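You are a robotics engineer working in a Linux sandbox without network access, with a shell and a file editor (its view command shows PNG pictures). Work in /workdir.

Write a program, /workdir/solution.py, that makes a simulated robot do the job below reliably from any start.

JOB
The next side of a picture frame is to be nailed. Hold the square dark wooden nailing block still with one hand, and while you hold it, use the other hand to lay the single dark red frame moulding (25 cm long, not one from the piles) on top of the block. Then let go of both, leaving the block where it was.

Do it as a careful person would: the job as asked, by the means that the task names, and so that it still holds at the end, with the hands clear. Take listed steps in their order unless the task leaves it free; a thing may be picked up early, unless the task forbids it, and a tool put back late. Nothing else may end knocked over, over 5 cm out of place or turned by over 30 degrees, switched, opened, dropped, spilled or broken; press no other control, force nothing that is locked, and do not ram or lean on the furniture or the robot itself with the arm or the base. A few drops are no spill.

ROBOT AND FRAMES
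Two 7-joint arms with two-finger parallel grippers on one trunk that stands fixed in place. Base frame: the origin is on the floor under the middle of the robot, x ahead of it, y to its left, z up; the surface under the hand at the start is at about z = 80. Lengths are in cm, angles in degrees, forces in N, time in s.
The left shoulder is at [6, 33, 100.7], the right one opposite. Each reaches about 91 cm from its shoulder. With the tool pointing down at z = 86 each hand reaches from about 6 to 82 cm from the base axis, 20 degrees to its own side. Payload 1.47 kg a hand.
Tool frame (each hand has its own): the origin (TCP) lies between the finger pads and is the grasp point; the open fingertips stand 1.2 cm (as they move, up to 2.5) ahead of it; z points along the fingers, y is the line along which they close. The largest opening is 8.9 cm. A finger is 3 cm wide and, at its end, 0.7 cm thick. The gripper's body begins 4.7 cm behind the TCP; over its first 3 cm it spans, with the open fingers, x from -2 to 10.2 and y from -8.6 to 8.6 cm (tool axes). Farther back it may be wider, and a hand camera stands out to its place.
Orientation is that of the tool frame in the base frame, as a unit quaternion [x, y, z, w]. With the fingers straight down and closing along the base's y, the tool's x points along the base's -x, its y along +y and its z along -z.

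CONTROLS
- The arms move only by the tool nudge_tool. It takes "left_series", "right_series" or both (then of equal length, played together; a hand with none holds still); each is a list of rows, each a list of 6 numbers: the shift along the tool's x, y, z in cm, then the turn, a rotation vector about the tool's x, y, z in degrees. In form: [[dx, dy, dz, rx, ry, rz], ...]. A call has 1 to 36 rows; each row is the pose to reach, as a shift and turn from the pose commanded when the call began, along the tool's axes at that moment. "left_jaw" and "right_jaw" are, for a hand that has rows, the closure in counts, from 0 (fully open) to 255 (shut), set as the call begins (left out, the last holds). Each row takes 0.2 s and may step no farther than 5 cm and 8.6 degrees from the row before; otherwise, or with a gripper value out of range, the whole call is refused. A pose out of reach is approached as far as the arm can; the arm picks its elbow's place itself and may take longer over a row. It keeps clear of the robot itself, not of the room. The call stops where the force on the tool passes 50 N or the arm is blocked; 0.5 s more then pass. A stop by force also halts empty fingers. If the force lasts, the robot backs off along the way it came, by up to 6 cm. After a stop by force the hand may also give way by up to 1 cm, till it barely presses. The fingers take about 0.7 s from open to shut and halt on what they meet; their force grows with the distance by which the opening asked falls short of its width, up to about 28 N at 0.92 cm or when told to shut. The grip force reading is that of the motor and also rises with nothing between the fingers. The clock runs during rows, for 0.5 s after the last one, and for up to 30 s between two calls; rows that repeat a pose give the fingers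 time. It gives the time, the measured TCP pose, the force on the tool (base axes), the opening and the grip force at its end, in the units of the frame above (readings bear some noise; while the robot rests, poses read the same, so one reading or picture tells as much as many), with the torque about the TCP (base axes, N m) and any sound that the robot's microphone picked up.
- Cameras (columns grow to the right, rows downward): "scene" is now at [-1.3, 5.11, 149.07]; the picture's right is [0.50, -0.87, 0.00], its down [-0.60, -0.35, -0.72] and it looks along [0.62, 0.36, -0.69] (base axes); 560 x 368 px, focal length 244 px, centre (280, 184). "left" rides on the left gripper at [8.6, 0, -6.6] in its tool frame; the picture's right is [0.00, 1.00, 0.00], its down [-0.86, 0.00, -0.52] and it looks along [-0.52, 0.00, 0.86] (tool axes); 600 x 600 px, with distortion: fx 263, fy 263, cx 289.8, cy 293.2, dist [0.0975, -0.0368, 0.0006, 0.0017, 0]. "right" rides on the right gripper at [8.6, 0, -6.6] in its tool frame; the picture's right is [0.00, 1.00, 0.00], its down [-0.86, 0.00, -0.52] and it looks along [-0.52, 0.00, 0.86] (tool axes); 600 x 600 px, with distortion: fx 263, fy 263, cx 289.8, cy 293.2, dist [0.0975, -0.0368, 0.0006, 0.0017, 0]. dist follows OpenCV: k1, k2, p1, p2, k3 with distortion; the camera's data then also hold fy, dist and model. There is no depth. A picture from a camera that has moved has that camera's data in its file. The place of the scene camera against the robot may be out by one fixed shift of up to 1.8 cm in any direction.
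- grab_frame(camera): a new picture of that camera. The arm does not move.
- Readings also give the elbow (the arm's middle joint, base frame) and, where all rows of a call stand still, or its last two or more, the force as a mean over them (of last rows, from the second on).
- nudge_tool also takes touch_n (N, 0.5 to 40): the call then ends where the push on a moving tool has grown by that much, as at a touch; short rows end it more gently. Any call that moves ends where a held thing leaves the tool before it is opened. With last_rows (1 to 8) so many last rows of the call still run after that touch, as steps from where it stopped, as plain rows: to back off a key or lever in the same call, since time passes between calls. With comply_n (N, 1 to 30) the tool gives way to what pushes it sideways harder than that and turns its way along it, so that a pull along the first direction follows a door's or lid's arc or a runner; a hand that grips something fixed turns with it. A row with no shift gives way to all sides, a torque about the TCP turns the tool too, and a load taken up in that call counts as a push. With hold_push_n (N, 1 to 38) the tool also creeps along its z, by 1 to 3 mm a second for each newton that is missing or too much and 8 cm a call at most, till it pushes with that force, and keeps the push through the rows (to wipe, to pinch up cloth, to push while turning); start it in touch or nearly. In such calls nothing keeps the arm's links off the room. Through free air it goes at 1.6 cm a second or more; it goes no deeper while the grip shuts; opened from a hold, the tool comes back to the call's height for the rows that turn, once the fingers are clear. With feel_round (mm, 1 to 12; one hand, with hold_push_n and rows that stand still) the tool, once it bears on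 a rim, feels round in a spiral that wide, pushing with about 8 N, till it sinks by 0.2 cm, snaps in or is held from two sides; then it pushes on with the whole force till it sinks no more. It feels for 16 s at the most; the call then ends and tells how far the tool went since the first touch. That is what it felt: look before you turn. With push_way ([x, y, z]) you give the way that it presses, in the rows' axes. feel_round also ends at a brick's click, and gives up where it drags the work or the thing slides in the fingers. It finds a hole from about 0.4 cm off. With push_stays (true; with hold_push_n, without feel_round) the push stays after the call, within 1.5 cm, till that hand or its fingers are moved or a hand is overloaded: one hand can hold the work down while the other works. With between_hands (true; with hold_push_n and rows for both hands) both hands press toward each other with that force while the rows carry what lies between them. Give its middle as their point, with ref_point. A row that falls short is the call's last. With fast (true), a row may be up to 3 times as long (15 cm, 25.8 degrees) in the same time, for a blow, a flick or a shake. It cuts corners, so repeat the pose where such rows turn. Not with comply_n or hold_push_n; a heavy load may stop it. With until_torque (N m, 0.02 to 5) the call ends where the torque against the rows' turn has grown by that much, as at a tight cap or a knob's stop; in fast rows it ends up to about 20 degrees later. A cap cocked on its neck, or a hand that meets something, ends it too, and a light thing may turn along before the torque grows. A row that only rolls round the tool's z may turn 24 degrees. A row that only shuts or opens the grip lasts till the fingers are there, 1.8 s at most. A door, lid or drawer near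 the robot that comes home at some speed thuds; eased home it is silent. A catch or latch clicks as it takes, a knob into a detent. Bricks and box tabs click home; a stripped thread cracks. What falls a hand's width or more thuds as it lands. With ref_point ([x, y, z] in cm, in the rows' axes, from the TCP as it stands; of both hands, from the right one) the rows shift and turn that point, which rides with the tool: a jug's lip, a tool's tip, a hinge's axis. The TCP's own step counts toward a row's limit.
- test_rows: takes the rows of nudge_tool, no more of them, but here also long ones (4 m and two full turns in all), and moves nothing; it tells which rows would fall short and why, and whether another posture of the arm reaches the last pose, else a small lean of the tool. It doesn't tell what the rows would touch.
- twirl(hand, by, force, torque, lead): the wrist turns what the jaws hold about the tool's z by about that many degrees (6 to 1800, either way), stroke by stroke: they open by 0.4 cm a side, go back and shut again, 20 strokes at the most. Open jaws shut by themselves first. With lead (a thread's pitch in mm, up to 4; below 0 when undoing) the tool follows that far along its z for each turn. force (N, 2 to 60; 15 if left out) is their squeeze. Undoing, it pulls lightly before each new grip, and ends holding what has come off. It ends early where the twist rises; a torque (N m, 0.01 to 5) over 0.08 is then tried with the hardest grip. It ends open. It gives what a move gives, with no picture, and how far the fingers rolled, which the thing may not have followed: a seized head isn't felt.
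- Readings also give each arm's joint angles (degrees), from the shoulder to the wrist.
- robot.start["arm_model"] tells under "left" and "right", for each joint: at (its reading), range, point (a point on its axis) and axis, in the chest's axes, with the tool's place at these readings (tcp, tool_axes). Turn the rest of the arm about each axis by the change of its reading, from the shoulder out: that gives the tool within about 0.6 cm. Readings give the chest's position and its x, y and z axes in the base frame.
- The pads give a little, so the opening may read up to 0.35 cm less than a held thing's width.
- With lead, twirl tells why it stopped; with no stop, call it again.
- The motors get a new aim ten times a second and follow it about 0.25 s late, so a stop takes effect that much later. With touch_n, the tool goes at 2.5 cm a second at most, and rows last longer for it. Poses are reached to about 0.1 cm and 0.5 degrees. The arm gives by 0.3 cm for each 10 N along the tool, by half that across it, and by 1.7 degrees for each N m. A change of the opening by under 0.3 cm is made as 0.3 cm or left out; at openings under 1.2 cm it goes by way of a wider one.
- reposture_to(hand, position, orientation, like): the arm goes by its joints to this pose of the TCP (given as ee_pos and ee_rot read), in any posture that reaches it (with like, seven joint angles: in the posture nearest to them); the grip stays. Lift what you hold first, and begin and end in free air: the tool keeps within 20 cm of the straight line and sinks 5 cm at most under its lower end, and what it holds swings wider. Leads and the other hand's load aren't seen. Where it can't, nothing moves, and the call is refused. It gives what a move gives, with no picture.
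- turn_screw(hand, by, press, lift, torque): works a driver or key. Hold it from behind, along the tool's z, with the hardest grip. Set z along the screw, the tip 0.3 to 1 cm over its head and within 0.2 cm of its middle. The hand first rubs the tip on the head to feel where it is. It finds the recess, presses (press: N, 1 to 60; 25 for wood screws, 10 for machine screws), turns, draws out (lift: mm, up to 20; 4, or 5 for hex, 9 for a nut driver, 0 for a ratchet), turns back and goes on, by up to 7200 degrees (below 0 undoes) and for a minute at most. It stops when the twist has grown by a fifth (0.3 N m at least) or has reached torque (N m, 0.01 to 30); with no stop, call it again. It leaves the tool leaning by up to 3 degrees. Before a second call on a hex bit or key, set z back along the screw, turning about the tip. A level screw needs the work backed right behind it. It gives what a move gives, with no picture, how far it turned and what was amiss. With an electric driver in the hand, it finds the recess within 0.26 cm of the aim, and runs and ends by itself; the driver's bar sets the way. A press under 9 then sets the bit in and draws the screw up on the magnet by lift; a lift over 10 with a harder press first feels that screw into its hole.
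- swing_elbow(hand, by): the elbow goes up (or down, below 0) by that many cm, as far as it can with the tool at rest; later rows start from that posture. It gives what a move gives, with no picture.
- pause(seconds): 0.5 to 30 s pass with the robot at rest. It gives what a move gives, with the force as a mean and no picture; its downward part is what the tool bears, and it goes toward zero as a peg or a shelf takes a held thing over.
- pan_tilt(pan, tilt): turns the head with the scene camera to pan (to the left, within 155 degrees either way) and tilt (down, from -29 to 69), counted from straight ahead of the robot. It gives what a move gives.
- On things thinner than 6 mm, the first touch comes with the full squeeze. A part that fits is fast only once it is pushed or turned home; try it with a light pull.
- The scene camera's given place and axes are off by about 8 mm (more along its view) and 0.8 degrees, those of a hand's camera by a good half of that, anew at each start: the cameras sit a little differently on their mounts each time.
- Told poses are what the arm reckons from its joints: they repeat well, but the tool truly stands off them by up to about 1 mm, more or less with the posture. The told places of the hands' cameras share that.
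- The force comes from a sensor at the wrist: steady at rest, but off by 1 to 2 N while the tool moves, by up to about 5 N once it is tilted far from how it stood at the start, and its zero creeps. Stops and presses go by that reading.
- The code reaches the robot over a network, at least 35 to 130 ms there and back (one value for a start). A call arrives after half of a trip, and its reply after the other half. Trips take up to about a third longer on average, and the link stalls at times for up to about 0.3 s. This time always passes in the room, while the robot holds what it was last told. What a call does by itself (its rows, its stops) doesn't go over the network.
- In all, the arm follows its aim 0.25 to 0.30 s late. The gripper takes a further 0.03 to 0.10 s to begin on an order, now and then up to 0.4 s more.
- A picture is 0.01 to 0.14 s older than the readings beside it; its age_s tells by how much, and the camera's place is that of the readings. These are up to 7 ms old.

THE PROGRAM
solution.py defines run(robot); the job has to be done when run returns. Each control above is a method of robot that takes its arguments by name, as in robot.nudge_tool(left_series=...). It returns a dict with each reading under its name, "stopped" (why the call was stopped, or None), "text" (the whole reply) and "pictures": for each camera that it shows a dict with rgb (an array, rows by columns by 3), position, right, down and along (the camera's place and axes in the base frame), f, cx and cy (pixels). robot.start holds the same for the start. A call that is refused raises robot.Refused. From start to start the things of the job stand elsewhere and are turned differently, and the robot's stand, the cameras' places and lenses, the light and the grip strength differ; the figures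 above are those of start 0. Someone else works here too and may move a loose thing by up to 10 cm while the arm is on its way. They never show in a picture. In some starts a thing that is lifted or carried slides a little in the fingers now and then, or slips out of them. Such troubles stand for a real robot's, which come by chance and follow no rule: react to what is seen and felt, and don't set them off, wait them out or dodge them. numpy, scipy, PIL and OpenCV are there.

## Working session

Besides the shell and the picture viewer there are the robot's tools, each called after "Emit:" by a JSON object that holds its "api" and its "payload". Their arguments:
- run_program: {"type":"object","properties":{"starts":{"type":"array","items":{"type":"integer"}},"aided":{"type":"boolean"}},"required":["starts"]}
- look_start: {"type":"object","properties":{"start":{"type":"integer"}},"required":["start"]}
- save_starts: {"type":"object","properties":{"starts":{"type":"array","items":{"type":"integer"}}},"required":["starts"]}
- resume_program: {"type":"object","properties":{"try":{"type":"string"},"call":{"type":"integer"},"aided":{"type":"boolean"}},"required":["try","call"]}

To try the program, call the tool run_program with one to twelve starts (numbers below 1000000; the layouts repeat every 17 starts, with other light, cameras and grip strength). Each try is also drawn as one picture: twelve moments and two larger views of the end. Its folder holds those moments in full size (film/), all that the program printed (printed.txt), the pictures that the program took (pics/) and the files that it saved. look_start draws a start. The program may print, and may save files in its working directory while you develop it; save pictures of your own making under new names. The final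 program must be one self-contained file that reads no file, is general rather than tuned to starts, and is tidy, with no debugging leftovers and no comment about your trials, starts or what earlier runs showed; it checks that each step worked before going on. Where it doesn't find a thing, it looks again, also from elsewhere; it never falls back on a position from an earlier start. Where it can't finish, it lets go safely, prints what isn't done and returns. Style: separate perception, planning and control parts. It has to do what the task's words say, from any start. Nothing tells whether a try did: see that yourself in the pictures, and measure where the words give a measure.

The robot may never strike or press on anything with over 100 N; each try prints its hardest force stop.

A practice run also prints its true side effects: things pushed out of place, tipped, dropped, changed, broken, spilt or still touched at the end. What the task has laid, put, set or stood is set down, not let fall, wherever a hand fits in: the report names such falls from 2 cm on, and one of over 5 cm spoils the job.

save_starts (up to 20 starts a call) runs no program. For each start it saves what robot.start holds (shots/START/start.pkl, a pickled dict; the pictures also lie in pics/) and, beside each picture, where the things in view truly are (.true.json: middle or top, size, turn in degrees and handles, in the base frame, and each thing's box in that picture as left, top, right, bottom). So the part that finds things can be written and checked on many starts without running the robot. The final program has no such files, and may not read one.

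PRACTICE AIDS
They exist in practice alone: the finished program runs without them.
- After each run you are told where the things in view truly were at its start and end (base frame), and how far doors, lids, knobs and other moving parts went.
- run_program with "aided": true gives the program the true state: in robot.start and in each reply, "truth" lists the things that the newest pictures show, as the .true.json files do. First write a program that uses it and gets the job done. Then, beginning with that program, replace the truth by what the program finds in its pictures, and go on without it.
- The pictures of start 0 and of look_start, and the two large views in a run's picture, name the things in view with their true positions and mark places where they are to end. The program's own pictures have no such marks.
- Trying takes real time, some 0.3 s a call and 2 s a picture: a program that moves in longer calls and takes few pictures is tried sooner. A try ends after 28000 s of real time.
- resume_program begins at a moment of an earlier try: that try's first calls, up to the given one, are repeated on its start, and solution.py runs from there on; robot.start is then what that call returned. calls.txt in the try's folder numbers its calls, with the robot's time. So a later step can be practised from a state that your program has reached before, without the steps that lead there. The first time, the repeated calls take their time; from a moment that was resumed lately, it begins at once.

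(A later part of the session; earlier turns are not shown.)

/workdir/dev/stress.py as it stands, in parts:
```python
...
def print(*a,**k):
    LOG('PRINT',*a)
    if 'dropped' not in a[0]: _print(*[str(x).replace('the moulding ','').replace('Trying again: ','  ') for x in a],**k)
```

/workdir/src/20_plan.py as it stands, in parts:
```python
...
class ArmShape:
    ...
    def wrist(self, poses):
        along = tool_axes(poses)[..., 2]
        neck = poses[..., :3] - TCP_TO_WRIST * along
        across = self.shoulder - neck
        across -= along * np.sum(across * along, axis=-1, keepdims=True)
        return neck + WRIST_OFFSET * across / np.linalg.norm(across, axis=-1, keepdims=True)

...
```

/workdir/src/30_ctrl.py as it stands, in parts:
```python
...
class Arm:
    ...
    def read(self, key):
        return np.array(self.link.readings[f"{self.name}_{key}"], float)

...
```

Emit:
{"api": "run_program", "payload": {"starts": [213,214,215,216,217,218,219,220]}}

```text
start 213: the program ran to its end; ended at 80 s after 44 calls; force stops 0; side effects: none; picture: runs/016_start213/film.png
truly, at the start (base frame, cm): nailing block middle [81.2, -1.9, 81.8], turned -89.0 degrees; twenty-five centimetre red frame moulding middle [75.4, 27.3, 80.9], turned 58.0 degrees; nailing block top [80.4, -1.9, 83.0], turned -90.0 degrees; drill speed switch middle [47.3, -43.7, 82.6], slid to 0.0 (shut 0.0, open 1.0); drill clutch ring middle [53.7, -46.8, 82.5], turned to -0.0 degrees (shut 0.0, open 288.0); cordless drill middle [47.3, -51.0, 82.5], turned -3.0 degrees; drill chuck middle [57.0, -47.0, 82.4], turned to -0.0 degrees (shut 0.0, open 360.0); drill trigger middle [49.8, -50.8, 82.5], slid to -0.0 (shut 0.0, open 0.8); charcoal picture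 frame middle [34.4, -52.4, 82.7], turned -92.0 degrees; black picture frame middle [34.2, -52.2, 80.9], turned -90.0 degrees
truly, at the end (base frame, cm): nailing block middle [81.2, -1.9, 81.8], turned -89.0 degrees; twenty-five centimetre red frame moulding middle [80.1, -1.9, 83.9], turned -49.0 degrees; nailing block top [80.4, -1.9, 83.0], turned -90.0 degrees; drill speed switch middle [47.3, -43.7, 82.6], slid to 0.0 (shut 0.0, open 1.0); drill clutch ring middle [53.7, -46.8, 82.5], turned to -0.0 degrees (shut 0.0, open 288.0); drill chuck middle [57.0, -47.0, 82.4], turned to -0.0 degrees (shut 0.0, open 360.0); cordless drill middle [47.3, -51.0, 82.5], turned -3.0 degrees; drill trigger middle [49.8, -50.8, 82.5], slid to -0.0 (shut 0.0, open 0.8); charcoal picture frame middle [34.4, -52.4, 82.7], turned -92.0 degrees; black picture frame middle [34.2, -52.2, 80.9], turned -90.0 degrees; drill battery middle [46.4, -59.9, 82.5], turned -3.0 degrees; rear battery catch middle [43.5, -59.9, 82.6], turned to -0.0 degrees (shut 0.0, open 10.0); front battery catch middle [49.2, -60.2, 82.5], turned to -0.0 degrees (shut 0.0, open 10.0); black spacer strip middle [64.9, -53.8, 80.3], turned -161.0 degrees; black spacer strip middle [63.1, -55.5, 80.3], turned -161.0 degrees; black spacer strip middle [61.6, -57.1, 80.3], turned -161.0 degrees
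truly, parts that move: drill speed switch slides from 0 (shut) to 10 (open) mm: 0 at the start, 0 to 0 on the way, 0 at the end; drill clutch ring turns from 0 (shut) to 288 (open) degrees: -0 at the start, -0 to -0 on the way, -0 at the end; drill chuck turns from 0 (shut) to 360 (open) degrees: -0 at the start, -0 to -0 on the way, -0 at the end; drill trigger slides from 0 (shut) to 8 (open) mm: -0 at the start, -0 to -0 on the way, -0 at the end; rear battery catch turns from 0 (shut) to 10 (open) degrees: -0 at the start, -0 to -0 on the way, -0 at the end; front battery catch turns from 0 (shut) to 10 (open) degrees: -0 at the start, -0 to -0 on the way, -0 at the end; red mini drawer slides from 0 (shut) to 88 (open) mm: 0 at the start, 0 to 0 on the way, 0 at the end; blue mini drawer slides from 0 (shut) to 88 (open) mm: -0 at the start, -0 to -0 on the way, -0 at the end
The block is at (81.3, -1.9, 80.0) at -178 degrees, the moulding at (75.5, 27.7, 80.0) at -122 degrees.
The right hand holds the block.
Done: the moulding lies on the block at (80.4, -1.6, 83.0) at 132 degrees.

start 214: the program ran to its end; ended at 91 s after 52 calls; force stops 0; side effects: none; picture: runs/016_start214/film.png
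truly, at the start (base frame, cm): nailing block middle [67.9, 4.5, 81.8], turned -169.0 degrees; twenty-five centimetre red frame moulding middle [69.4, 26.8, 80.9], turned 24.0 degrees; nailing block top [67.8, 5.3, 83.0], turned -170.0 degrees; red mini drawer middle [74.8, 55.6, 99.6], slid to 0.0 (shut 0.0, open 8.8); blue mini drawer middle [74.8, 55.6, 93.8], slid to -0.0 (shut 0.0, open 8.8); mini drawer tower middle [74.8, 56.2, 91.9], turned -90.0 degrees; green mini drawer middle [74.8, 55.6, 88.0], slid to -0.0 (shut 0.0, open 8.8); pink mini drawer middle [74.8, 55.6, 82.2], slid to -0.0 (shut 0.0, open 8.8)
truly, at the end (base frame, cm): nailing block middle [67.9, 4.5, 81.8], turned -169.0 degrees; twenty-five centimetre red frame moulding middle [66.7, 6.9, 83.9], turned -37.0 degrees; nailing block top [67.8, 5.3, 83.0], turned -170.0 degrees; drill speed switch middle [42.3, -48.7, 82.6], slid to 0.0 (shut 0.0, open 1.0); drill clutch ring middle [48.7, -51.8, 82.5], turned to -0.0 degrees (shut 0.0, open 288.0); drill chuck middle [52.0, -52.0, 82.4], turned to -0.0 degrees (shut 0.0, open 360.0); cordless drill middle [42.3, -56.0, 82.5], turned -3.0 degrees; drill trigger middle [44.8, -55.7, 82.5], slid to -0.0 (shut 0.0, open 0.8)
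truly, parts that move: red mini drawer slides from 0 (shut) to 88 (open) mm: 0 at the start, 0 to 0 on the way, 0 at the end; blue mini drawer slides from 0 (shut) to 88 (open) mm: -0 at the start, -0 to -0 on the way, -0 at the end; green mini drawer slides from 0 (shut) to 88 (open) mm: -0 at the start, -0 to -0 on the way, -0 at the end; pink mini drawer slides from 0 (shut) to 88 (open) mm: -0 at the start, -0 to -0 on the way, -0 at the end; drill speed switch slides from 0 (shut) to 10 (open) mm: 0 at the start, 0 to 0 on the way, 0 at the end; drill clutch ring turns from 0 (shut) to 288 (open) degrees: -0 at the start, -0 to -0 on the way, -0 at the end; drill chuck turns from 0 (shut) to 360 (open) degrees: -0 at the start, -0 to -0 on the way, -0 at the end; drill trigger slides from 0 (shut) to 8 (open) mm: -0 at the start, -0 to -0 on the way, -0 at the end
The block is at (67.5, 4.3, 80.0) at 102 degrees, the moulding at (69.4, 27.1, 80.0) at -156 degrees.
The right hand holds the block.
Trying again: the moulding is not between the fingers.
Done: the moulding lies on the block at (64.9, 7.4, 83.0) at -38 degrees.

start 215: the program ran to its end; ended at 77 s after 40 calls; force stops 0; side effects: none; picture: runs/016_start215/film.png
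truly, at the start (base frame, cm): nailing block middle [73.9, 1.7, 81.8], turned -94.0 degrees; twenty-five centimetre red frame moulding middle [72.9, 23.3, 80.9], turned 159.0 degrees; nailing block top [73.1, 1.8, 83.0], turned -95.0 degrees; drill speed switch middle [42.3, -43.7, 82.6], slid to 0.0 (shut 0.0, open 1.0)
truly, at the end (base frame, cm): nailing block middle [73.9, 1.7, 81.8], turned -94.0 degrees; twenty-five centimetre red frame moulding middle [74.7, 1.1, 83.9], turned 116.0 degrees; nailing block top [73.1, 1.8, 83.0], turned -95.0 degrees; drill speed switch middle [42.3, -43.7, 82.6], slid to 0.0 (shut 0.0, open 1.0); drill clutch ring middle [48.7, -46.8, 82.5], turned to -0.0 degrees (shut 0.0, open 288.0); drill chuck middle [52.0, -47.0, 82.4], turned to -0.0 degrees (shut 0.0, open 360.0); cordless drill middle [42.3, -51.0, 82.5], turned -3.0 degrees; drill trigger middle [44.8, -50.7, 82.5], slid to -0.0 (shut 0.0, open 0.8); black spacer strip middle [59.9, -53.8, 80.3], turned -161.0 degrees; charcoal picture frame middle [29.4, -52.4, 82.7], turned -92.0 degrees; black spacer strip middle [58.2, -55.5, 80.3], turned -161.0 degrees; black picture frame middle [29.2, -52.2, 80.9], turned -90.0 degrees; black spacer strip middle [56.6, -57.0, 80.3], turned -161.0 degrees; front battery catch middle [44.2, -60.2, 82.5], turned to -0.0 degrees (shut 0.0, open 10.0); drill battery middle [41.4, -59.9, 82.5], turned -3.0 degrees; black spacer strip middle [56.1, -58.3, 80.3], turned -161.0 degrees
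truly, parts that move: drill speed switch slides from 0 (shut) to 10 (open) mm: 0 at the start, 0 to 0 on the way, 0 at the end; drill clutch ring turns from 0 (shut) to 288 (open) degrees: -0 at the start, -0 to -0 on the way, -0 at the end; drill chuck turns from 0 (shut) to 360 (open) degrees: -0 at the start, -0 to -0 on the way, -0 at the end; drill trigger slides from 0 (shut) to 8 (open) mm: -0 at the start, -0 to -0 on the way, -0 at the end; rear battery catch turns from 0 (shut) to 10 (open) degrees: -0 at the start, -0 to -0 on the way, -0 at the end; front battery catch turns from 0 (shut) to 10 (open) degrees: -0 at the start, -0 to -0 on the way, -0 at the end; blue mini drawer slides from 0 (shut) to 88 (open) mm: -0 at the start, -0 to -0 on the way, -0 at the end; green mini drawer slides from 0 (shut) to 88 (open) mm: -0 at the start, -0 to -0 on the way, -0 at the end
The block is at (73.8, 1.5, 80.0) at 176 degrees, the moulding at (72.9, 23.2, 80.0) at -21 degrees.
The right hand holds the block.
Done: the moulding lies on the block at (74.5, 1.2, 83.0) at -63 degrees.

start 216: the program ran to its end; ended at 78 s after 49 calls; force stops 0; side effects: none; picture: runs/016_start216/film.png
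truly, at the start (base frame, cm): nailing block middle [70.8, 4.4, 81.8], turned 107.0 degrees; twenty-five centimetre red frame moulding middle [62.3, 42.7, 80.9], turned 61.0 degrees; nailing block top [71.6, 4.6, 83.0], turned 106.0 degrees; drill battery middle [41.4, -54.9, 82.5], turned -3.0 degrees; rear battery catch middle [38.6, -54.9, 82.6], turned to -0.0 degrees (shut 0.0, open 10.0); drill trigger middle [44.8, -45.7, 82.5], slid to -0.0 (shut 0.0, open 0.8); cordless drill middle [42.3, -46.0, 82.5], turned -3.0 degrees; bronze water bottle middle [55.5, -64.2, 91.9], turned -90.0 degrees; charcoal picture frame middle [29.4, -47.4, 82.7], turned -92.0 degrees; drill clutch ring middle [48.7, -41.8, 82.5], turned to -0.0 degrees (shut 0.0, open 288.0); drill speed switch middle [42.3, -38.7, 82.6], slid to 0.0 (shut 0.0, open 1.0); drill chuck middle [52.0, -42.0, 82.4], turned to -0.0 degrees (shut 0.0, open 360.0); black picture frame middle [29.2, -47.2, 80.9], turned -90.0 degrees; big unglazed black frame middle [36.2, -73.8, 88.1], turned -89.0 degrees; black spacer strip middle [56.1, -53.3, 80.3], turned -161.0 degrees; black spacer strip middle [56.6, -52.0, 80.3], turned -161.0 degrees
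truly, at the end (base frame, cm): nailing block middle [70.8, 4.4, 81.8], turned 107.0 degrees; twenty-five centimetre red frame moulding middle [72.4, 6.4, 83.9], turned -24.0 degrees; nailing block top [71.6, 4.6, 83.0], turned 106.0 degrees; drill speed switch middle [42.3, -38.7, 82.6], slid to 0.0 (shut 0.0, open 1.0); drill chuck middle [52.0, -42.0, 82.4], turned to -0.0 degrees (shut 0.0, open 360.0); drill clutch ring middle [48.7, -41.8, 82.5], turned to -0.0 degrees (shut 0.0, open 288.0); cordless drill middle [42.3, -46.0, 82.5], turned -3.0 degrees; drill trigger middle [44.8, -45.7, 82.5], slid to -0.0 (shut 0.0, open 0.8); black spacer strip middle [59.9, -48.8, 80.3], turned -161.0 degrees; black spacer strip middle [58.2, -50.5, 80.3], turned -161.0 degrees; black spacer strip middle [56.6, -52.0, 80.3], turned -161.0 degrees; black spacer strip middle [56.1, -53.3, 80.3], turned -161.0 degrees; front battery catch middle [44.2, -55.2, 82.5], turned to -0.0 degrees (shut 0.0, open 10.0); drill battery middle [41.4, -54.9, 82.5], turned -3.0 degrees; charcoal picture frame middle [29.4, -47.4, 82.7], turned -92.0 degrees; rear battery catch middle [38.6, -54.9, 82.6], turned to -0.0 degrees (shut 0.0, open 10.0)
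truly, parts that move: rear battery catch turns from 0 (shut) to 10 (open) degrees: -0 at the start, -0 to -0 on the way, -0 at the end; drill trigger slides from 0 (shut) to 8 (open) mm: -0 at the start, -0 to -0 on the way, -0 at the end; drill clutch ring turns from 0 (shut) to 288 (open) degrees: -0 at the start, -0 to -0 on the way, -0 at the end; drill speed switch slides from 0 (shut) to 10 (open) mm: 0 at the start, 0 to 0 on the way, 0 at the end; drill chuck turns from 0 (shut) to 360 (open) degrees: -0 at the start, -0 to -0 on the way, -0 at the end; front battery catch turns from 0 (shut) to 10 (open) degrees: -0 at the start, -0 to -0 on the way, -0 at the end; red mini drawer slides from 0 (shut) to 88 (open) mm: 0 at the start, 0 to 0 on the way, 0 at the end; blue mini drawer slides from 0 (shut) to 88 (open) mm: -0 at the start, -0 to -0 on the way, -0 at the end
The block is at (70.7, 4.3, 80.0) at 16 degrees, the moulding at (62.2, 42.6, 80.0) at -119 degrees.
The right hand holds the block.
Trying again: the moulding is not between the fingers.
Done: the moulding lies on the block at (72.3, 6.6, 83.0) at 156 degrees.

start 217: the program ran to its end; ended at 72 s after 40 calls; force stops 0; side effects: none; picture: runs/016_start217/film.png
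truly, at the start (base frame, cm): nailing block middle [66.8, -2.2, 81.8], turned 97.0 degrees; twenty-five centimetre red frame moulding middle [64.6, 24.7, 80.9], turned 124.0 degrees; nailing block top [67.6, -2.1, 83.0], turned 96.0 degrees; drill speed switch middle [42.3, -43.7, 82.6], slid to 0.0 (shut 0.0, open 1.0); drill clutch ring middle [48.7, -46.8, 82.5], turned to -0.0 degrees (shut 0.0, open 288.0); drill chuck middle [52.0, -47.0, 82.4], turned to -0.0 degrees (shut 0.0, open 360.0); cordless drill middle [42.3, -51.0, 82.5], turned -3.0 degrees; drill trigger middle [44.8, -50.8, 82.5], slid to -0.0 (shut 0.0, open 0.8); charcoal picture frame middle [29.4, -52.4, 82.7], turned -92.0 degrees; black picture frame middle [29.2, -52.2, 80.9], turned -90.0 degrees
truly, at the end (base frame, cm): nailing block middle [66.8, -2.2, 81.8], turned 97.0 degrees; twenty-five centimetre red frame moulding middle [69.2, -0.5, 83.9], turned 147.0 degrees; nailing block top [67.6, -2.1, 83.0], turned 96.0 degrees; drill speed switch middle [42.3, -43.7, 82.6], slid to 0.0 (shut 0.0, open 1.0); drill clutch ring middle [48.7, -46.8, 82.5], turned to -0.0 degrees (shut 0.0, open 288.0); drill chuck middle [52.0, -47.0, 82.4], turned to -0.0 degrees (shut 0.0, open 360.0); cordless drill middle [42.3, -51.0, 82.5], turned -3.0 degrees; drill trigger middle [44.8, -50.8, 82.5], slid to -0.0 (shut 0.0, open 0.8); black spacer strip middle [59.9, -53.8, 80.3], turned -161.0 degrees; charcoal picture frame middle [29.4, -52.4, 82.7], turned -92.0 degrees; black spacer strip middle [58.1, -55.5, 80.3], turned -161.0 degrees; black picture frame middle [29.2, -52.2, 80.9], turned -90.0 degrees; black spacer strip middle [56.6, -57.1, 80.3], turned -161.0 degrees; front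 battery catch middle [44.2, -60.2, 82.5], turned to -0.0 degrees (shut 0.0, open 10.0); drill battery middle [41.4, -59.9, 82.5], turned -3.0 degrees; black spacer strip middle [56.1, -58.3, 80.3], turned -161.0 degrees
truly, parts that move: drill speed switch slides from 0 (shut) to 10 (open) mm: 0 at the start, 0 to 0 on the way, 0 at the end; drill clutch ring turns from 0 (shut) to 288 (open) degrees: -0 at the start, -0 to -0 on the way, -0 at the end; drill chuck turns from 0 (shut) to 360 (open) degrees: -0 at the start, -0 to -0 on the way, -0 at the end; drill trigger slides from 0 (shut) to 8 (open) mm: -0 at the start, -0 to -0 on the way, -0 at the end; front battery catch turns from 0 (shut) to 10 (open) degrees: -0 at the start, -0 to -0 on the way, -0 at the end; red mini drawer slides from 0 (shut) to 88 (open) mm: 0 at the start, 0 to 0 on the way, 0 at the end; blue mini drawer slides from 0 (shut) to 88 (open) mm: -0 at the start, -0 to -0 on the way, -0 at the end; green mini drawer slides from 0 (shut) to 88 (open) mm: -0 at the start, -0 to -0 on the way, -0 at the end
The block is at (66.7, -2.0, 80.0) at 6 degrees, the moulding at (64.6, 24.9, 80.0) at -56 degrees.
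The right hand holds the block.
Done: the moulding lies on the block at (68.9, -0.2, 83.0) at -33 degrees.

start 218: the program ran to its end; ended at 80 s after 49 calls; force stops 0; side effects: none; picture: runs/016_start218/film.png
truly, at the start (base frame, cm): nailing block middle [57.2, 13.4, 81.8], turned -56.0 degrees; twenty-five centimetre red frame moulding middle [58.5, 41.7, 80.9], turned 142.0 degrees; nailing block top [56.5, 13.0, 83.0], turned -57.0 degrees; red mini drawer middle [74.8, 65.6, 99.6], slid to 0.0 (shut 0.0, open 8.8); blue mini drawer middle [74.8, 65.6, 93.8], slid to -0.0 (shut 0.0, open 8.8); mini drawer tower middle [74.8, 66.2, 91.9], turned -90.0 degrees; green mini drawer middle [74.8, 65.6, 88.0], slid to -0.0 (shut 0.0, open 8.8); pink mini drawer middle [74.8, 65.6, 82.2], slid to -0.0 (shut 0.0, open 8.8)
truly, at the end (base frame, cm): nailing block middle [57.2, 13.4, 81.8], turned -56.0 degrees; twenty-five centimetre red frame moulding middle [57.6, 13.5, 83.9], turned 154.0 degrees; nailing block top [56.5, 13.0, 83.0], turned -57.0 degrees; drill speed switch middle [42.3, -38.7, 82.6], slid to 0.0 (shut 0.0, open 1.0); drill chuck middle [52.0, -42.0, 82.4], turned to -0.0 degrees (shut 0.0, open 360.0); drill clutch ring middle [48.7, -41.8, 82.5], turned to -0.0 degrees (shut 0.0, open 288.0); cordless drill middle [42.3, -46.0, 82.5], turned -3.0 degrees; drill trigger middle [44.8, -45.8, 82.5], slid to -0.0 (shut 0.0, open 0.8); black spacer strip middle [59.9, -48.8, 80.3], turned -161.0 degrees; black spacer strip middle [58.1, -50.5, 80.3], turned -161.0 degrees; black spacer strip middle [56.6, -52.1, 80.3], turned -161.0 degrees; black spacer strip middle [56.1, -53.3, 80.3], turned -161.0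 degrees; front battery catch middle [44.2, -55.2, 82.5], turned to -0.0 degrees (shut 0.0, open 10.0); drill battery middle [41.4, -54.9, 82.5], turned -3.0 degrees; charcoal picture frame middle [29.4, -47.4, 82.7], turned -92.0 degrees; rear battery catch middle [38.5, -54.9, 82.6], turned to -0.0 degrees (shut 0.0, open 10.0)
truly, parts that move: red mini drawer slides from 0 (shut) to 88 (open) mm: 0 at the start, 0 to 0 on the way, 0 at the end; blue mini drawer slides from 0 (shut) to 88 (open) mm: -0 at the start, -0 to -0 on the way, -0 at the end; green mini drawer slides from 0 (shut) to 88 (open) mm: -0 at the start, -0 to -0 on the way, -0 at the end; pink mini drawer slides from 0 (shut) to 88 (open) mm: -0 at the start, -0 to -0 on the way, -0 at the end; drill clutch ring turns from 0 (shut) to 288 (open) degrees: -0 at the start, -0 to -0 on the way, -0 at the end; drill chuck turns from 0 (shut) to 360 (open) degrees: -0 at the start, -0 to -0 on the way, -0 at the end; drill trigger slides from 0 (shut) to 8 (open) mm: -0 at the start, -0 to -0 on the way, -0 at the end; drill speed switch slides from 0 (shut) to 10 (open) mm: 0 at the start, 0 to 0 on the way, 0 at the end
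The block is at (56.8, 13.1, 80.0) at -146 degrees, the moulding at (58.5, 41.7, 80.0) at -37 degrees.
The right hand holds the block.
Trying again: the moulding is not between the fingers.
Done: the moulding lies on the block at (57.6, 13.5, 83.0) at -26 degrees.

start 219: the program ran to its end; ended at 71 s after 39 calls; force stops 0; side effects: none; picture: runs/016_start219/film.png
truly, at the start (base frame, cm): nailing block middle [85.9, 1.5, 81.8], turned 93.0 degrees; twenty-five centimetre red frame moulding middle [66.5, 33.3, 80.9], turned 51.0 degrees; nailing block top [86.7, 1.5, 83.0], turned 92.0 degrees; drill speed switch middle [47.3, -43.7, 82.6], slid to 0.0 (shut 0.0, open 1.0); drill clutch ring middle [53.7, -46.8, 82.5], turned to -0.0 degrees (shut 0.0, open 288.0)
truly, at the end (base frame, cm): nailing block middle [85.9, 1.5, 81.8], turned 93.0 degrees; twenty-five centimetre red frame moulding middle [86.4, 2.6, 83.9], turned -37.0 degrees; nailing block top [86.7, 1.5, 83.0], turned 92.0 degrees; drill speed switch middle [47.3, -43.7, 82.6], slid to 0.0 (shut 0.0, open 1.0); drill clutch ring middle [53.7, -46.8, 82.5], turned to -0.0 degrees (shut 0.0, open 288.0); drill chuck middle [57.0, -47.0, 82.4], turned to -0.0 degrees (shut 0.0, open 360.0); cordless drill middle [47.3, -51.0, 82.5], turned -3.0 degrees; drill trigger middle [49.8, -50.8, 82.5], slid to -0.0 (shut 0.0, open 0.8); charcoal picture frame middle [34.4, -52.4, 82.7], turned -92.0 degrees; black picture frame middle [34.2, -52.2, 80.9], turned -90.0 degrees; drill battery middle [46.4, -59.9, 82.5], turned -3.0 degrees; rear battery catch middle [43.5, -59.9, 82.6], turned to -0.0 degrees (shut 0.0, open 10.0); front battery catch middle [49.2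, -60.2, 82.5], turned to -0.0 degrees (shut 0.0, open 10.0); black spacer strip middle [64.9, -53.8, 80.3], turned -161.0 degrees; black spacer strip middle [63.1, -55.5, 80.3], turned -161.0 degrees; black spacer strip middle [61.6, -57.1, 80.3], turned -161.0 degrees
truly, parts that move: drill speed switch slides from 0 (shut) to 10 (open) mm: 0 at the start, 0 to 0 on the way, 0 at the end; drill clutch ring turns from 0 (shut) to 288 (open) degrees: -0 at the start, -0 to -0 on the way, -0 at the end; drill chuck turns from 0 (shut) to 360 (open) degrees: -0 at the start, -0 to -0 on the way, -0 at the end; drill trigger slides from 0 (shut) to 8 (open) mm: -0 at the start, -0 to -0 on the way, -0 at the end; rear battery catch turns from 0 (shut) to 10 (open) degrees: -0 at the start, -0 to -0 on the way, -0 at the end; front battery catch turns from 0 (shut) to 10 (open) degrees: -0 at the start, -0 to -0 on the way, -0 at the end; red mini drawer slides from 0 (shut) to 88 (open) mm: 0 at the start, 0 to 0 on the way, 0 at the end; blue mini drawer slides from 0 (shut) to 88 (open) mm: -0 at the start, -0 to -0 on the way, -0 at the end
The block is at (85.7, 1.0, 80.0) at 3 degrees, the moulding at (66.2, 33.5, 80.0) at -130 degrees.
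The right hand holds the block.
Done: the moulding lies on the block at (86.0, 2.7, 83.0) at 143 degrees.

start 220: the program ran to its end; ended at 125 s after 74 calls; force stops 0; side effects: none; picture: runs/016_start220/film.png
truly, at the start (base frame, cm): nailing block middle [52.5, -8.3, 81.8], turned 73.0 degrees; twenty-five centimetre red frame moulding middle [62.9, 34.1, 80.9], turned 177.0 degrees; nailing block top [53.3, -8.6, 83.0], turned 72.0 degrees; drill speed switch middle [42.3, -48.7, 82.6], slid to 0.0 (shut 0.0, open 1.0); drill clutch ring middle [48.7, -51.8, 82.5], turned to -0.0 degrees (shut 0.0, open 288.0); drill chuck middle [52.0, -52.0, 82.4], turned to -0.0 degrees (shut 0.0, open 360.0); cordless drill middle [42.3, -56.0, 82.5], turned -3.0 degrees; drill trigger middle [44.8, -55.8, 82.5], slid to -0.0 (shut 0.0, open 0.8)
truly, at the end (base frame, cm): nailing block middle [52.5, -8.3, 81.8], turned 73.0 degrees; twenty-five centimetre red frame moulding middle [54.7, -9.1, 83.9], turned 33.0 degrees; nailing block top [53.3, -8.6, 83.0], turned 72.0 degrees; drill speed switch middle [42.3, -48.7, 82.6], slid to 0.0 (shut 0.0, open 1.0); drill clutch ring middle [48.7, -51.8, 82.5], turned to -0.0 degrees (shut 0.0, open 288.0); drill chuck middle [52.0, -52.0, 82.4], turned to -0.0 degrees (shut 0.0, open 360.0); cordless drill middle [42.3, -56.0, 82.5], turned -3.0 degrees; drill trigger middle [44.8, -55.8, 82.5], slid to -0.0 (shut 0.0, open 0.8); black spacer strip middle [59.9, -58.8, 80.3], turned -161.0 degrees
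truly, parts that move: drill speed switch slides from 0 (shut) to 10 (open) mm: 0 at the start, 0 to 0 on the way, 0 at the end; drill clutch ring turns from 0 (shut) to 288 (open) degrees: -0 at the start, -0 to -0 on the way, -0 at the end; drill chuck turns from 0 (shut) to 360 (open) degrees: -0 at the start, -0 to -0 on the way, -0 at the end; drill trigger slides from 0 (shut) to 8 (open) mm: -0 at the start, -0 to -0 on the way, -0 at the end; red mini drawer slides from 0 (shut) to 88 (open) mm: 0 at the start, 0 to 0 on the way, 0 at the end; blue mini drawer slides from 0 (shut) to 88 (open) mm: -0 at the start, -0 to -0 on the way, -0 at the end; green mini drawer slides from 0 (shut) to 88 (open) mm: -0 at the start, -0 to -0 on the way, -0 at the end; pink mini drawer slides from 0 (shut) to 88 (open) mm: -0 at the start, -0 to -0 on the way, -0 at the end
The block is at (52.7, -8.3, 80.0) at -16 degrees, the moulding at (62.9, 34.0, 80.0) at -3 degrees.
The right hand holds the block.
Trouble: the left hand did not arrive: stopped in row 14 (left hand): the arm was blocked (arm near the other arm); the commanded pose is now the measured one.
The block is at (52.7, -8.3, 80.0) at -16 degrees, the moulding at (54.9, -9.1, 83.0) at -136 degrees.
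The right hand holds the block.
Done: the moulding lies on the block at (55.1, -8.8, 83.0) at -147 degrees.
```

View /workdir/runs/015_start212/film.png

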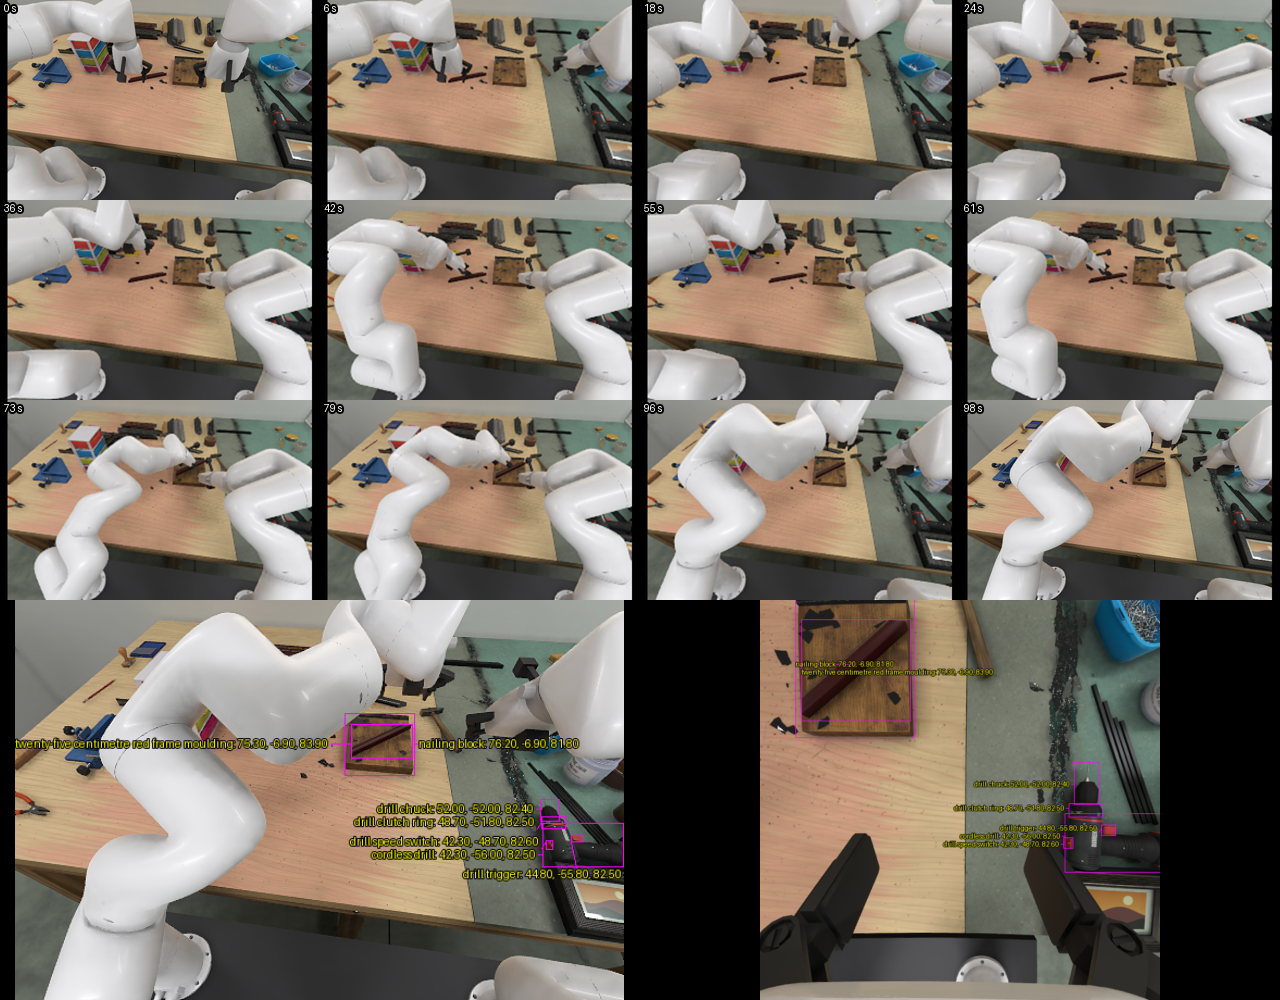

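```bash
cd /workdir && cut -c1-330 runs/016_start220/log.txt
```

```text
PIC 1 survey right t 6.8 [48.0, -26.1, 109.0, 0.1, 30.1, -0.1] J [26, -33, -12, 137, -19, 47, 24]
  mounting_error (array([ 0.46,  0.2 , -0.62]), 0.49) 0.08s
  find_block (51.9, -8.9, 80.0) at -18 degrees s=0.51 0.38s
PIC 2 survey left t 13.5 [48.0, 26.0, 109.0, -0.2, 30.1, -0.1] J [17, -32, -4, 138, -12, 46, 19]
  mounting_error (array([ 0.04, -0.36, -0.3 ]), 0.73) 0.05s
  find_block (52.1, -8.5, 80.0) at -16 degrees s=0.71 0.40s
PIC 3 survey right t 13.5 [48.0, -26.0, 109.0, 0.1, 30.1, 0.0] J [26, -33, -12, 137, -19, 47, 24]
  mounting_error (array([ 0.5 ,  0.2 , -0.66]), 0.49) 0.05s
  find_strip None 0.37s
PIC 4 survey left t 13.5 [48.0, 26.0, 109.0, -0.2, 30.1, -0.1] J [17, -32, -4, 138, -12, 46, 19]
  mounting_error (array([ 0.04, -0.4 , -0.3 ]), 0.74) 0.05s
  find_strip (62.9, 34.0, 80.0) at -3 degrees s=0.88 slope=0 edge=False 0.35s
PIC 5 survey right t 17.0 [38.0, -8.4, 109.1, -0.3, 29.9, 0.1] J [32, -32, 13, 135, -16, 56, 51]
  mounting_error (array([ 0.48,  0.26, -0.58]), 0.68) 0.06s
  find_block (52.7, -8.3, 80.0) at -16 degrees s=0.73 0.35s
PRINT The block is at (52.7, -8.3, 80.0) at -16 degrees, the moulding at (62.9, 34.0, 80.0) at -3 degrees.
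  choose_hold [47.2  1.  85.7 14.5 50.   0. ] 0.20s
   send right 4 0 {} -> None [47.29, 0.95, 88.3, 14.65, 50.0, -0.14] w 0.0 F [0.0, 0.0, -0.5] [-0.2, 0.0, -0.5]
   send right 4 0 {} -> None [47.24, 0.94, 88.26, 14.6, 49.88, -0.05] w 0.0 F [-0.1, 0.0, -0.6] [-0.2, 0.1, -0.4]
   send right 10 None {'touch_n': 3.0} -> stopped in row 8 (right hand): the force on the tool changed by as much as was asked; the commanded pose now lies on the row's line, as far along as the tool got [47.13, 0.95, 85.7, 14.6, 49.88, -0.05] w 0.0 F [-0.2, -0.2, -0.4] [-0.3, 0.1, 0.2]
   send right 10 None {'hold_push_n': 12.0, 'push_stays': True} -> None [47.18, 0.98, 85.69, 14.59, 50.34, 0.0] w 0.0 F [0.0, -0.2, -0.4] [-3.3, -3.7, 11.8]
PIC 6 holdblock left t 29.4 [42.1, 5.8, 109.0, 0.0, 30.1, -0.1] J [19, -24, 22, 128, -13, 52, 48]
  mounting_error (array([ 0.04, -0.4 , -0.3 ]), 0.66) 0.05s
  find_block (52.7, -8.3, 80.0) at -16 degrees s=0.73 0.27s
PRINT The right hand holds the block.
PIC 7 searchstrip left t 32.3 [49.0, 34.1, 109.0, -0.3, 30.0, 0.1] J [15, -33, -14, 137, -12, 45, 7]
  mounting_error (array([ 0.08, -0.32, -0.3 ]), 0.75) 0.05s
  find_strip (62.9, 34.0, 80.0) at -2 degrees s=0.88 slope=0 edge=False 0.24s
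  choose_transfer ([62.9, 34.0, 83.1, -2.5, 40.0, 0.0], 6.5, 0, [[62.9, 34.0, 87.9, -2.5, 40.0, 0.0], [54.9, -8.9, 87.9, -136.5, 40.0, 0.0]], [54.9, -8.9, 86.1, -136.5, 40.0, 0.0]) 0.22s
PIC 8 hover left t 35.0 [56.4, 34.2, 93.1, -2.1, 39.8, 0.2] J [31, -6, -33, 149, 1, -4, -6]
  mounting_error (array([ 0.04, -0.4 , -0.34]), 0.73) 0.06s
  find_strip (63.0, 34.0, 80.0) at -2 degrees s=0.90 slope=0 edge=False 0.25s
   send left 3 6.5 {} -> None [62.91, 33.96, 86.65, -2.64, 40.24, -0.11] w 6.47 F [0.2, -0.1, -0.5] [-3.3, -3.1, 11.9]
   send left 9 None {'touch_n': 4.0} -> None [62.88, 34.03, 83.19, -2.6, 40.24, -0.22] w 6.47 F [-0.2, 0.0, -0.5] [-3.2, -3.5, 12.0]
PIC 9 straddle left t 39.9 [62.9, 34.0, 83.2, -2.6, 40.2, -0.2] J [39, 26, -34, 122, 115, 9, -103]
  find_strip (63.3, 34.0, 80.0) at -2 degrees s=0.85 slope=0 edge=False 0.24s
   send left 4 0 {} -> None [62.84, 34.01, 83.14, -2.64, 39.77, -0.1] w 3.0 F [0.0, 0.0, -0.5] [-3.3, -3.4, 11.7]
   send left 4 2.5 {} -> None [62.86, 34.0, 83.16, -2.64, 39.77, -0.1] w 3.0 F [-0.2, 0.1, -0.6] [-3.2, -3.4, 12.0]
  take ([62.9, 34.0, 83.1, -2.5, 40.0, 0.0], 6.5, 0, [[62.9, 34.0, 87.9, -2.5, 40.0, 0.0], [54.9, -8.9, 87.9, -136.5, 40.0, 0.0]], [54.9, -8.9, 86.1, -136.5, 40.0, 0.0]) 0.00s
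   send left 10 None {'touch_n': 5.0} -> stopped in row 8 (left hand): the force on the tool changed by as much as was asked; the commanded pose now lies on the row's line, as far along as the tool got [55.01, -8.97, 86.11, -136.6, 39.85, -0.14] w 3.0 F [0.6, 0.5, 0.7] [-3.4, -3.5, 11.8]
   send left 4 5.0 {} -> None [55.02, -8.9, 86.12, -136.6, 39.85, -0.14] w 5.0 F [0.5, 0.2, 0.8] [-3.3, -3.3, 11.6]
   send left 29 8.88 {} -> stopped in row 14 (left hand): the arm was blocked (arm near the other arm); the commanded pose is now the measured one [45.72, -13.8, 109.01, -100.57, 37.62, 0.34] w 8.88 F [-0.2, -0.2, 1.0] [-2.8, -1.1, 11.0]
PRINT Trouble: the left hand did not arrive: stopped in row 14 (left hand): the arm was blocked (arm near the other arm); the commanded pose is now the measured one.
PIC 10 survey right t 68.0 [48.0, -26.0, 109.0, -0.2, 30.2, -0.1] J [18, -33, -5, 138, -13, 46, 20]
  mounting_error (array([ 0.52,  0.12, -0.72]), 0.46) 0.07s
  find_block (52.3, -8.5, 80.0) at -17 degrees s=0.63 0.33s
PIC 11 survey left t 68.0 [48.1, 26.1, 108.9, -0.1, 30.0, -0.1] J [12, -32, 0, 138, -8, 45, 16]
  mounting_error (array([ 0.04, -0.36, -0.3 ]), 0.71) 0.06s
  find_block (52.1, -8.5, 80.0) at -16 degrees s=0.72 0.34s
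PIC 12 survey right t 68.0 [48.0, -26.0, 109.0, -0.2, 30.2, -0.1] J [18, -33, -5, 138, -13, 46, 20]
  mounting_error (array([ 0.52,  0.16, -0.66]), 0.47) 0.05s
  find_strip (54.9, -9.1, 83.0) at -136 degrees s=0.76 slope=0 edge=False 0.23s
PIC 13 survey left t 68.0 [48.1, 26.1, 108.9, -0.1, 30.0, -0.1] J [12, -32, 0, 138, -8, 45, 16]
  mounting_error (array([ 0.04, -0.36, -0.3 ]), 0.71) 0.05s
  find_strip (55.3, -8.7, 83.0) at -138 degrees s=0.69 slope=0 edge=False 0.23s
PIC 14 survey right t 71.8 [38.0, -8.5, 109.0, 0.2, 30.0, 0.2] J [24, -34, 19, 135, -11, 55, 46]
  mounting_error (array([ 0.4 ,  0.22, -0.54]), 0.68) 0.05s
  find_block (52.7, -8.3, 80.0) at -16 degrees s=0.73 0.31s
PRINT The block is at (52.7, -8.3, 80.0) at -16 degrees, the moulding at (54.9, -9.1, 83.0) at -136 degrees.
  choose_hold [47.2  1.  85.7 14.5 50.   0. ] 0.10s
   send right 4 0 {} -> None [47.2, 1.03, 88.23, 14.95, 50.01, -0.25] w 0.0 F [0.1, 0.0, -0.3] [0.2, -0.3, 0.2]
   send right 4 0 {} -> None [47.17, 1.04, 88.22, 14.96, 50.06, -0.25] w 0.0 F [0.1, 0.1, -0.3] [-0.2, -0.3, -0.1]
   send right 10 None {'touch_n': 3.0} -> stopped in row 9 (right hand): the force on the tool changed by as much as was asked; the commanded pose now lies on the row's line, as far along as the tool got [47.22, 0.93, 85.72, 14.39, 50.0, -0.14] w 0.0 F [0.1, 0.1, -0.5] [0.1, -0.5, 0.5]
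   send right 10 None {'hold_push_n': 12.0, 'push_stays': True} -> None [47.18, 0.95, 85.71, 14.38, 50.38, -0.35] w 0.0 F [0.0, 0.1, -0.4] [-3.7, -2.6, 12.2]
PIC 15 holdblock left t 85.4 [39.5, -8.5, 109.0, -0.1, 30.0, -0.1] J [13, -3, 47, 107, -26, 62, 70]
  mounting_error (array([ 0.  , -0.36, -0.3 ]), 0.68) 0.05s
  find_block (52.7, -8.3, 80.0) at -16 degrees s=0.73 0.27s
PRINT The right hand holds the block.
PIC 16 searchstrip left t 86.8 [41.0, -9.0, 108.9, 0.3, 29.8, 0.3] J [13, 0, 47, 104, -29, 63, 70]
  mounting_error (array([ 0.  , -0.32, -0.24]), 0.68) 0.06s
  find_strip (55.2, -8.7, 83.0) at -138 degrees s=0.79 slope=0 edge=False 0.24s
  choose_transfer ([55.2, -8.7, 86.2, -138.0, 30.0, 0.0], 6.5, -0.0, [[55.2, -8.7, 88.0, -138.0, 30.0, 0.0], [54.9, -8.9, 88.0, -146.5, 30.0, 0.0]], [54.9, -8.9, 86.2, -146.5, 30.0, 0.0]) 0.19s
PIC 17 hover left t 92.3 [58.9, -5.3, 96.1, -138.3, 29.8, 0.0] J [13, 57, 34, 41, 1, 95, -103]
  mounting_error (array([-0.18, -0.18, -0.08]), 0.76) 0.06s
  find_strip (55.2, -8.8, 83.0) at -138 degrees s=0.78 slope=0 edge=False 0.24s
   send left 3 6.5 {} -> None [55.25, -8.91, 89.91, -137.82, 29.78, 0.06] w 6.47 F [0.3, 0.2, 0.8] [-3.4, -2.3, 12.2]
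   send left 10 None {'touch_n': 4.0} -> None [55.11, -8.66, 86.07, -137.83, 30.24, -0.15] w 6.47 F [0.3, 0.1, 0.6] [-3.6, -2.4, 12.2]
PIC 18 straddle left t 96.6 [55.1, -8.7, 86.1, -137.8, 30.2, -0.1] J [10, 53, 35, 67, 2, 72, -104]
  find_strip (55.5, -8.3, 83.0) at -138 degrees s=0.77 slope=0 edge=False 0.25s
   send left 4 0 {} -> None [55.15, -8.68, 86.11, -137.8, 30.18, -0.29] w 3.0 F [0.2, 0.3, 0.7] [-3.8, -2.3, 12.4]
   send left 4 2.5 {} -> None [55.12, -8.69, 86.11, -137.8, 30.18, -0.29] w 3.0 F [0.2, 0.3, 0.6] [-3.5, -2.3, 12.3]
  take ([55.2, -8.7, 86.2, -138.0, 30.0, 0.0], 6.5, -0.0, [[55.2, -8.7, 88.0, -138.0, 30.0, 0.0], [54.9, -8.9, 88.0, -146.5, 30.0, 0.0]], [54.9, -8.9, 86.2, -146.5, 30.0, 0.0]) 0.00s
   send left 9 None {'touch_n': 5.0} -> stopped in row 8 (left hand): the force on the tool changed by as much as was asked; the commanded pose now lies on the row's line, as far along as the tool got [54.99, -8.97, 86.1, -146.71, 30.43, -0.22] w 3.0 F [0.4, 0.1, 0.8] [-3.6, -2.4, 12.4]
   send left 4 5.0 {} -> None [54.94, -8.98, 86.12, -146.71, 30.43, -0.22] w 5.0 F [0.3, -0.1, 0.5] [-3.5, -2.6, 12.4]
PIC 19 searchstrip left t 115.6 [40.8, -9.0, 108.9, 0.0, 30.1, -0.1] J [46, 0, 13, 104, -29, 63, 70]
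  mounting_error (array([ 0.  , -0.4 , -0.26]), 0.68) 0.07s
  find_strip (55.0, -8.8, 83.0) at -147 degrees s=0.69 slope=0 edge=False 0.23s
   TEXT ['right hand out of reach, approached as far as the arm can: row 2 (row 2: the arm would meet the other arm; short by 1.1 cm and 1.0 degrees)']
   TEXT ['right hand out of reach, approached as far as the arm can: row 1 (row 1: the arm would meet the other arm; short by 3.1 cm and 2.0 degrees)']
  untwist (array([ -7., -25.,  15., 132.,   4.,  43.,   6.]), 122.5) 0.00s
PIC 20 finish left t 123.4 [38.7, -8.3, 109.0, 0.5, 30.0, -0.2] J [47, -3, 14, 108, -29, 64, 72]
  mounting_error (array([ 0.08, -0.36, -0.3 ]), 0.65) 0.07s
  find_block (52.7, -8.3, 80.0) at -16 degrees s=0.73 0.28s
PIC 21 searchstrip left t 124.8 [41.0, -8.8, 109.0, -0.1, 29.9, -0.1] J [46, 0, 13, 104, -29, 63, 70]
  mounting_error (array([ 0.  , -0.36, -0.26]), 0.68) 0.06s
  find_strip (55.1, -8.8, 83.0) at -147 degrees s=0.70 slope=0 edge=False 0.23s
PRINT Done: the moulding lies on the block at (55.1, -8.8, 83.0) at -147 degrees.
```

View /workdir/runs/016_start220/film.png

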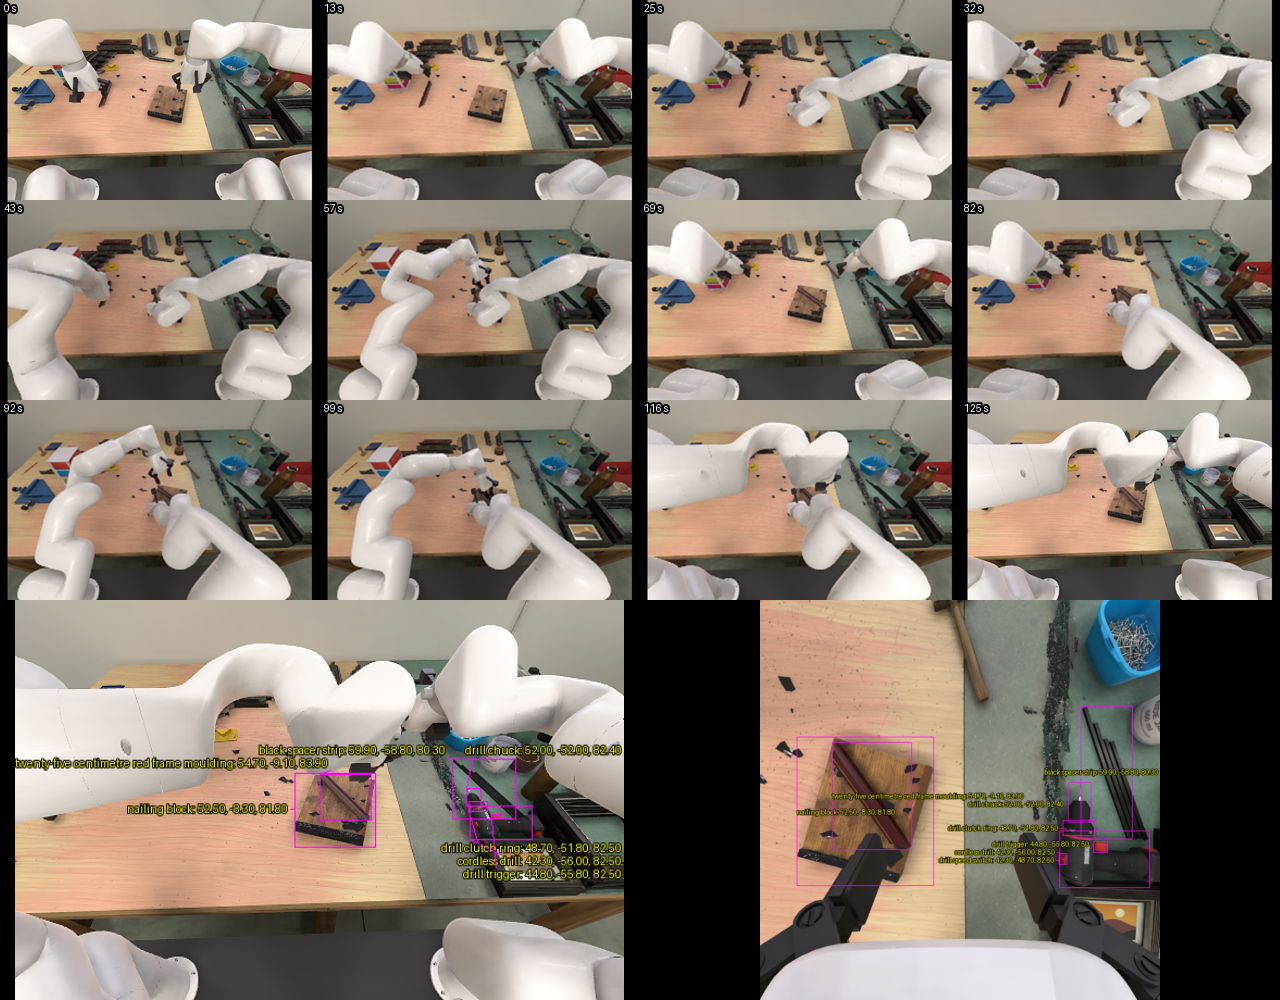

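```bash
cd /workdir && cat > dev/t7.py <<'EOF'
import pickle,sys,numpy as np,glob
exec(open('src/00_head.py').read()+open('src/10_see.py').read()+open('src/20_plan.py').read()+open('src/30_ctrl.py').read())
st=pickle.load(open(sorted(glob.glob('shots/*/start.pkl'))[0],'rb'))
M=st['arm_model']
for k,v in M['right'].items(): print(k,np.round(v,2).tolist() if not isinstance(v,str) else v)
def fk(name,J):
    m=M[name];p=np.array(m['point'],float);a=np.array(m['axis'],float)
    for k,t in enumerate(np.array(J)-m['at']):
        r=Rotation.from_rotvec(t*a[k],degrees=True)
        if k<6:
            p[k+1:]=p[k]+r.apply(p[k+1:]-p[k]); a[k+1:]=r.apply(a[k+1:])
    return p+st['chest position']
for f in ['runs/016_start220/v09_straddle.pkl','runs/016_start220/v19_searchstrip.pkl','runs/015_start204/v09_straddle.pkl']:
    try: r=pickle.load(open(f,'rb'))['read']
    except Exception as e: print(e); continue
    for n in ('right','left'):
        print(f,n,r[n+'_joint angles'],r[n+'_elbow'],r[n+'_ee_pos']); print(fk(n,r[n+'_joint angles']).round(1).tolist())
        class L: readings=r; robot=type('R',(),{'start':st})
        a=Arm(L,n); print(' model wrist',a.shape.wrist(a.pose).round(1))
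EOF
python3 dev/t7.py
```

```text
at [41.42, -7.35, -11.82, 111.68, -1.55, 75.51, -149.86]
range [[-175.0, 175.0], [-116.0, 118.0], [-175.0, 175.0], [-3.0, 181.0], [-175.0, 175.0], [-95.0, 178.0], [-175.0, 175.0]]
point [[6.0, -33.0, 0.0], [6.0, -33.0, 0.0], [3.19, -35.48, 29.06], [7.72, -32.91, 29.72], [38.2, -15.5, 28.65], [38.2, -15.5, 28.65], [44.78, -11.69, 18.95]]
axis [[0.0, 0.0, 1.0], [-0.66, 0.75, 0.0], [-0.1, -0.08, 0.99], [-0.5, 0.87, 0.03], [0.84, 0.49, -0.25], [-0.5, 0.87, 0.0], [0.0, 0.0, -1.0]]Traceback (most recent call last):
  File "/workdir/dev/t7.py", line 5, in <module>
    for k,v in M['right'].items(): print(k,np.round(v,2).tolist() if not isinstance(v,str) else v)
                                           ~~~~~~~~^^^^^
    return _wrapfunc(a, 'round', decimals=decimals, out=out)
    return _wrapit(obj, method, *args, **kwds)
    result = getattr(arr, method)(*args, **kwds)
numpy._core._exceptions._UFuncOutputCastingError: Cannot cast ufunc 'multiply' output from dtype('float64') to dtype('bool') with casting rule 'same_kind'
```

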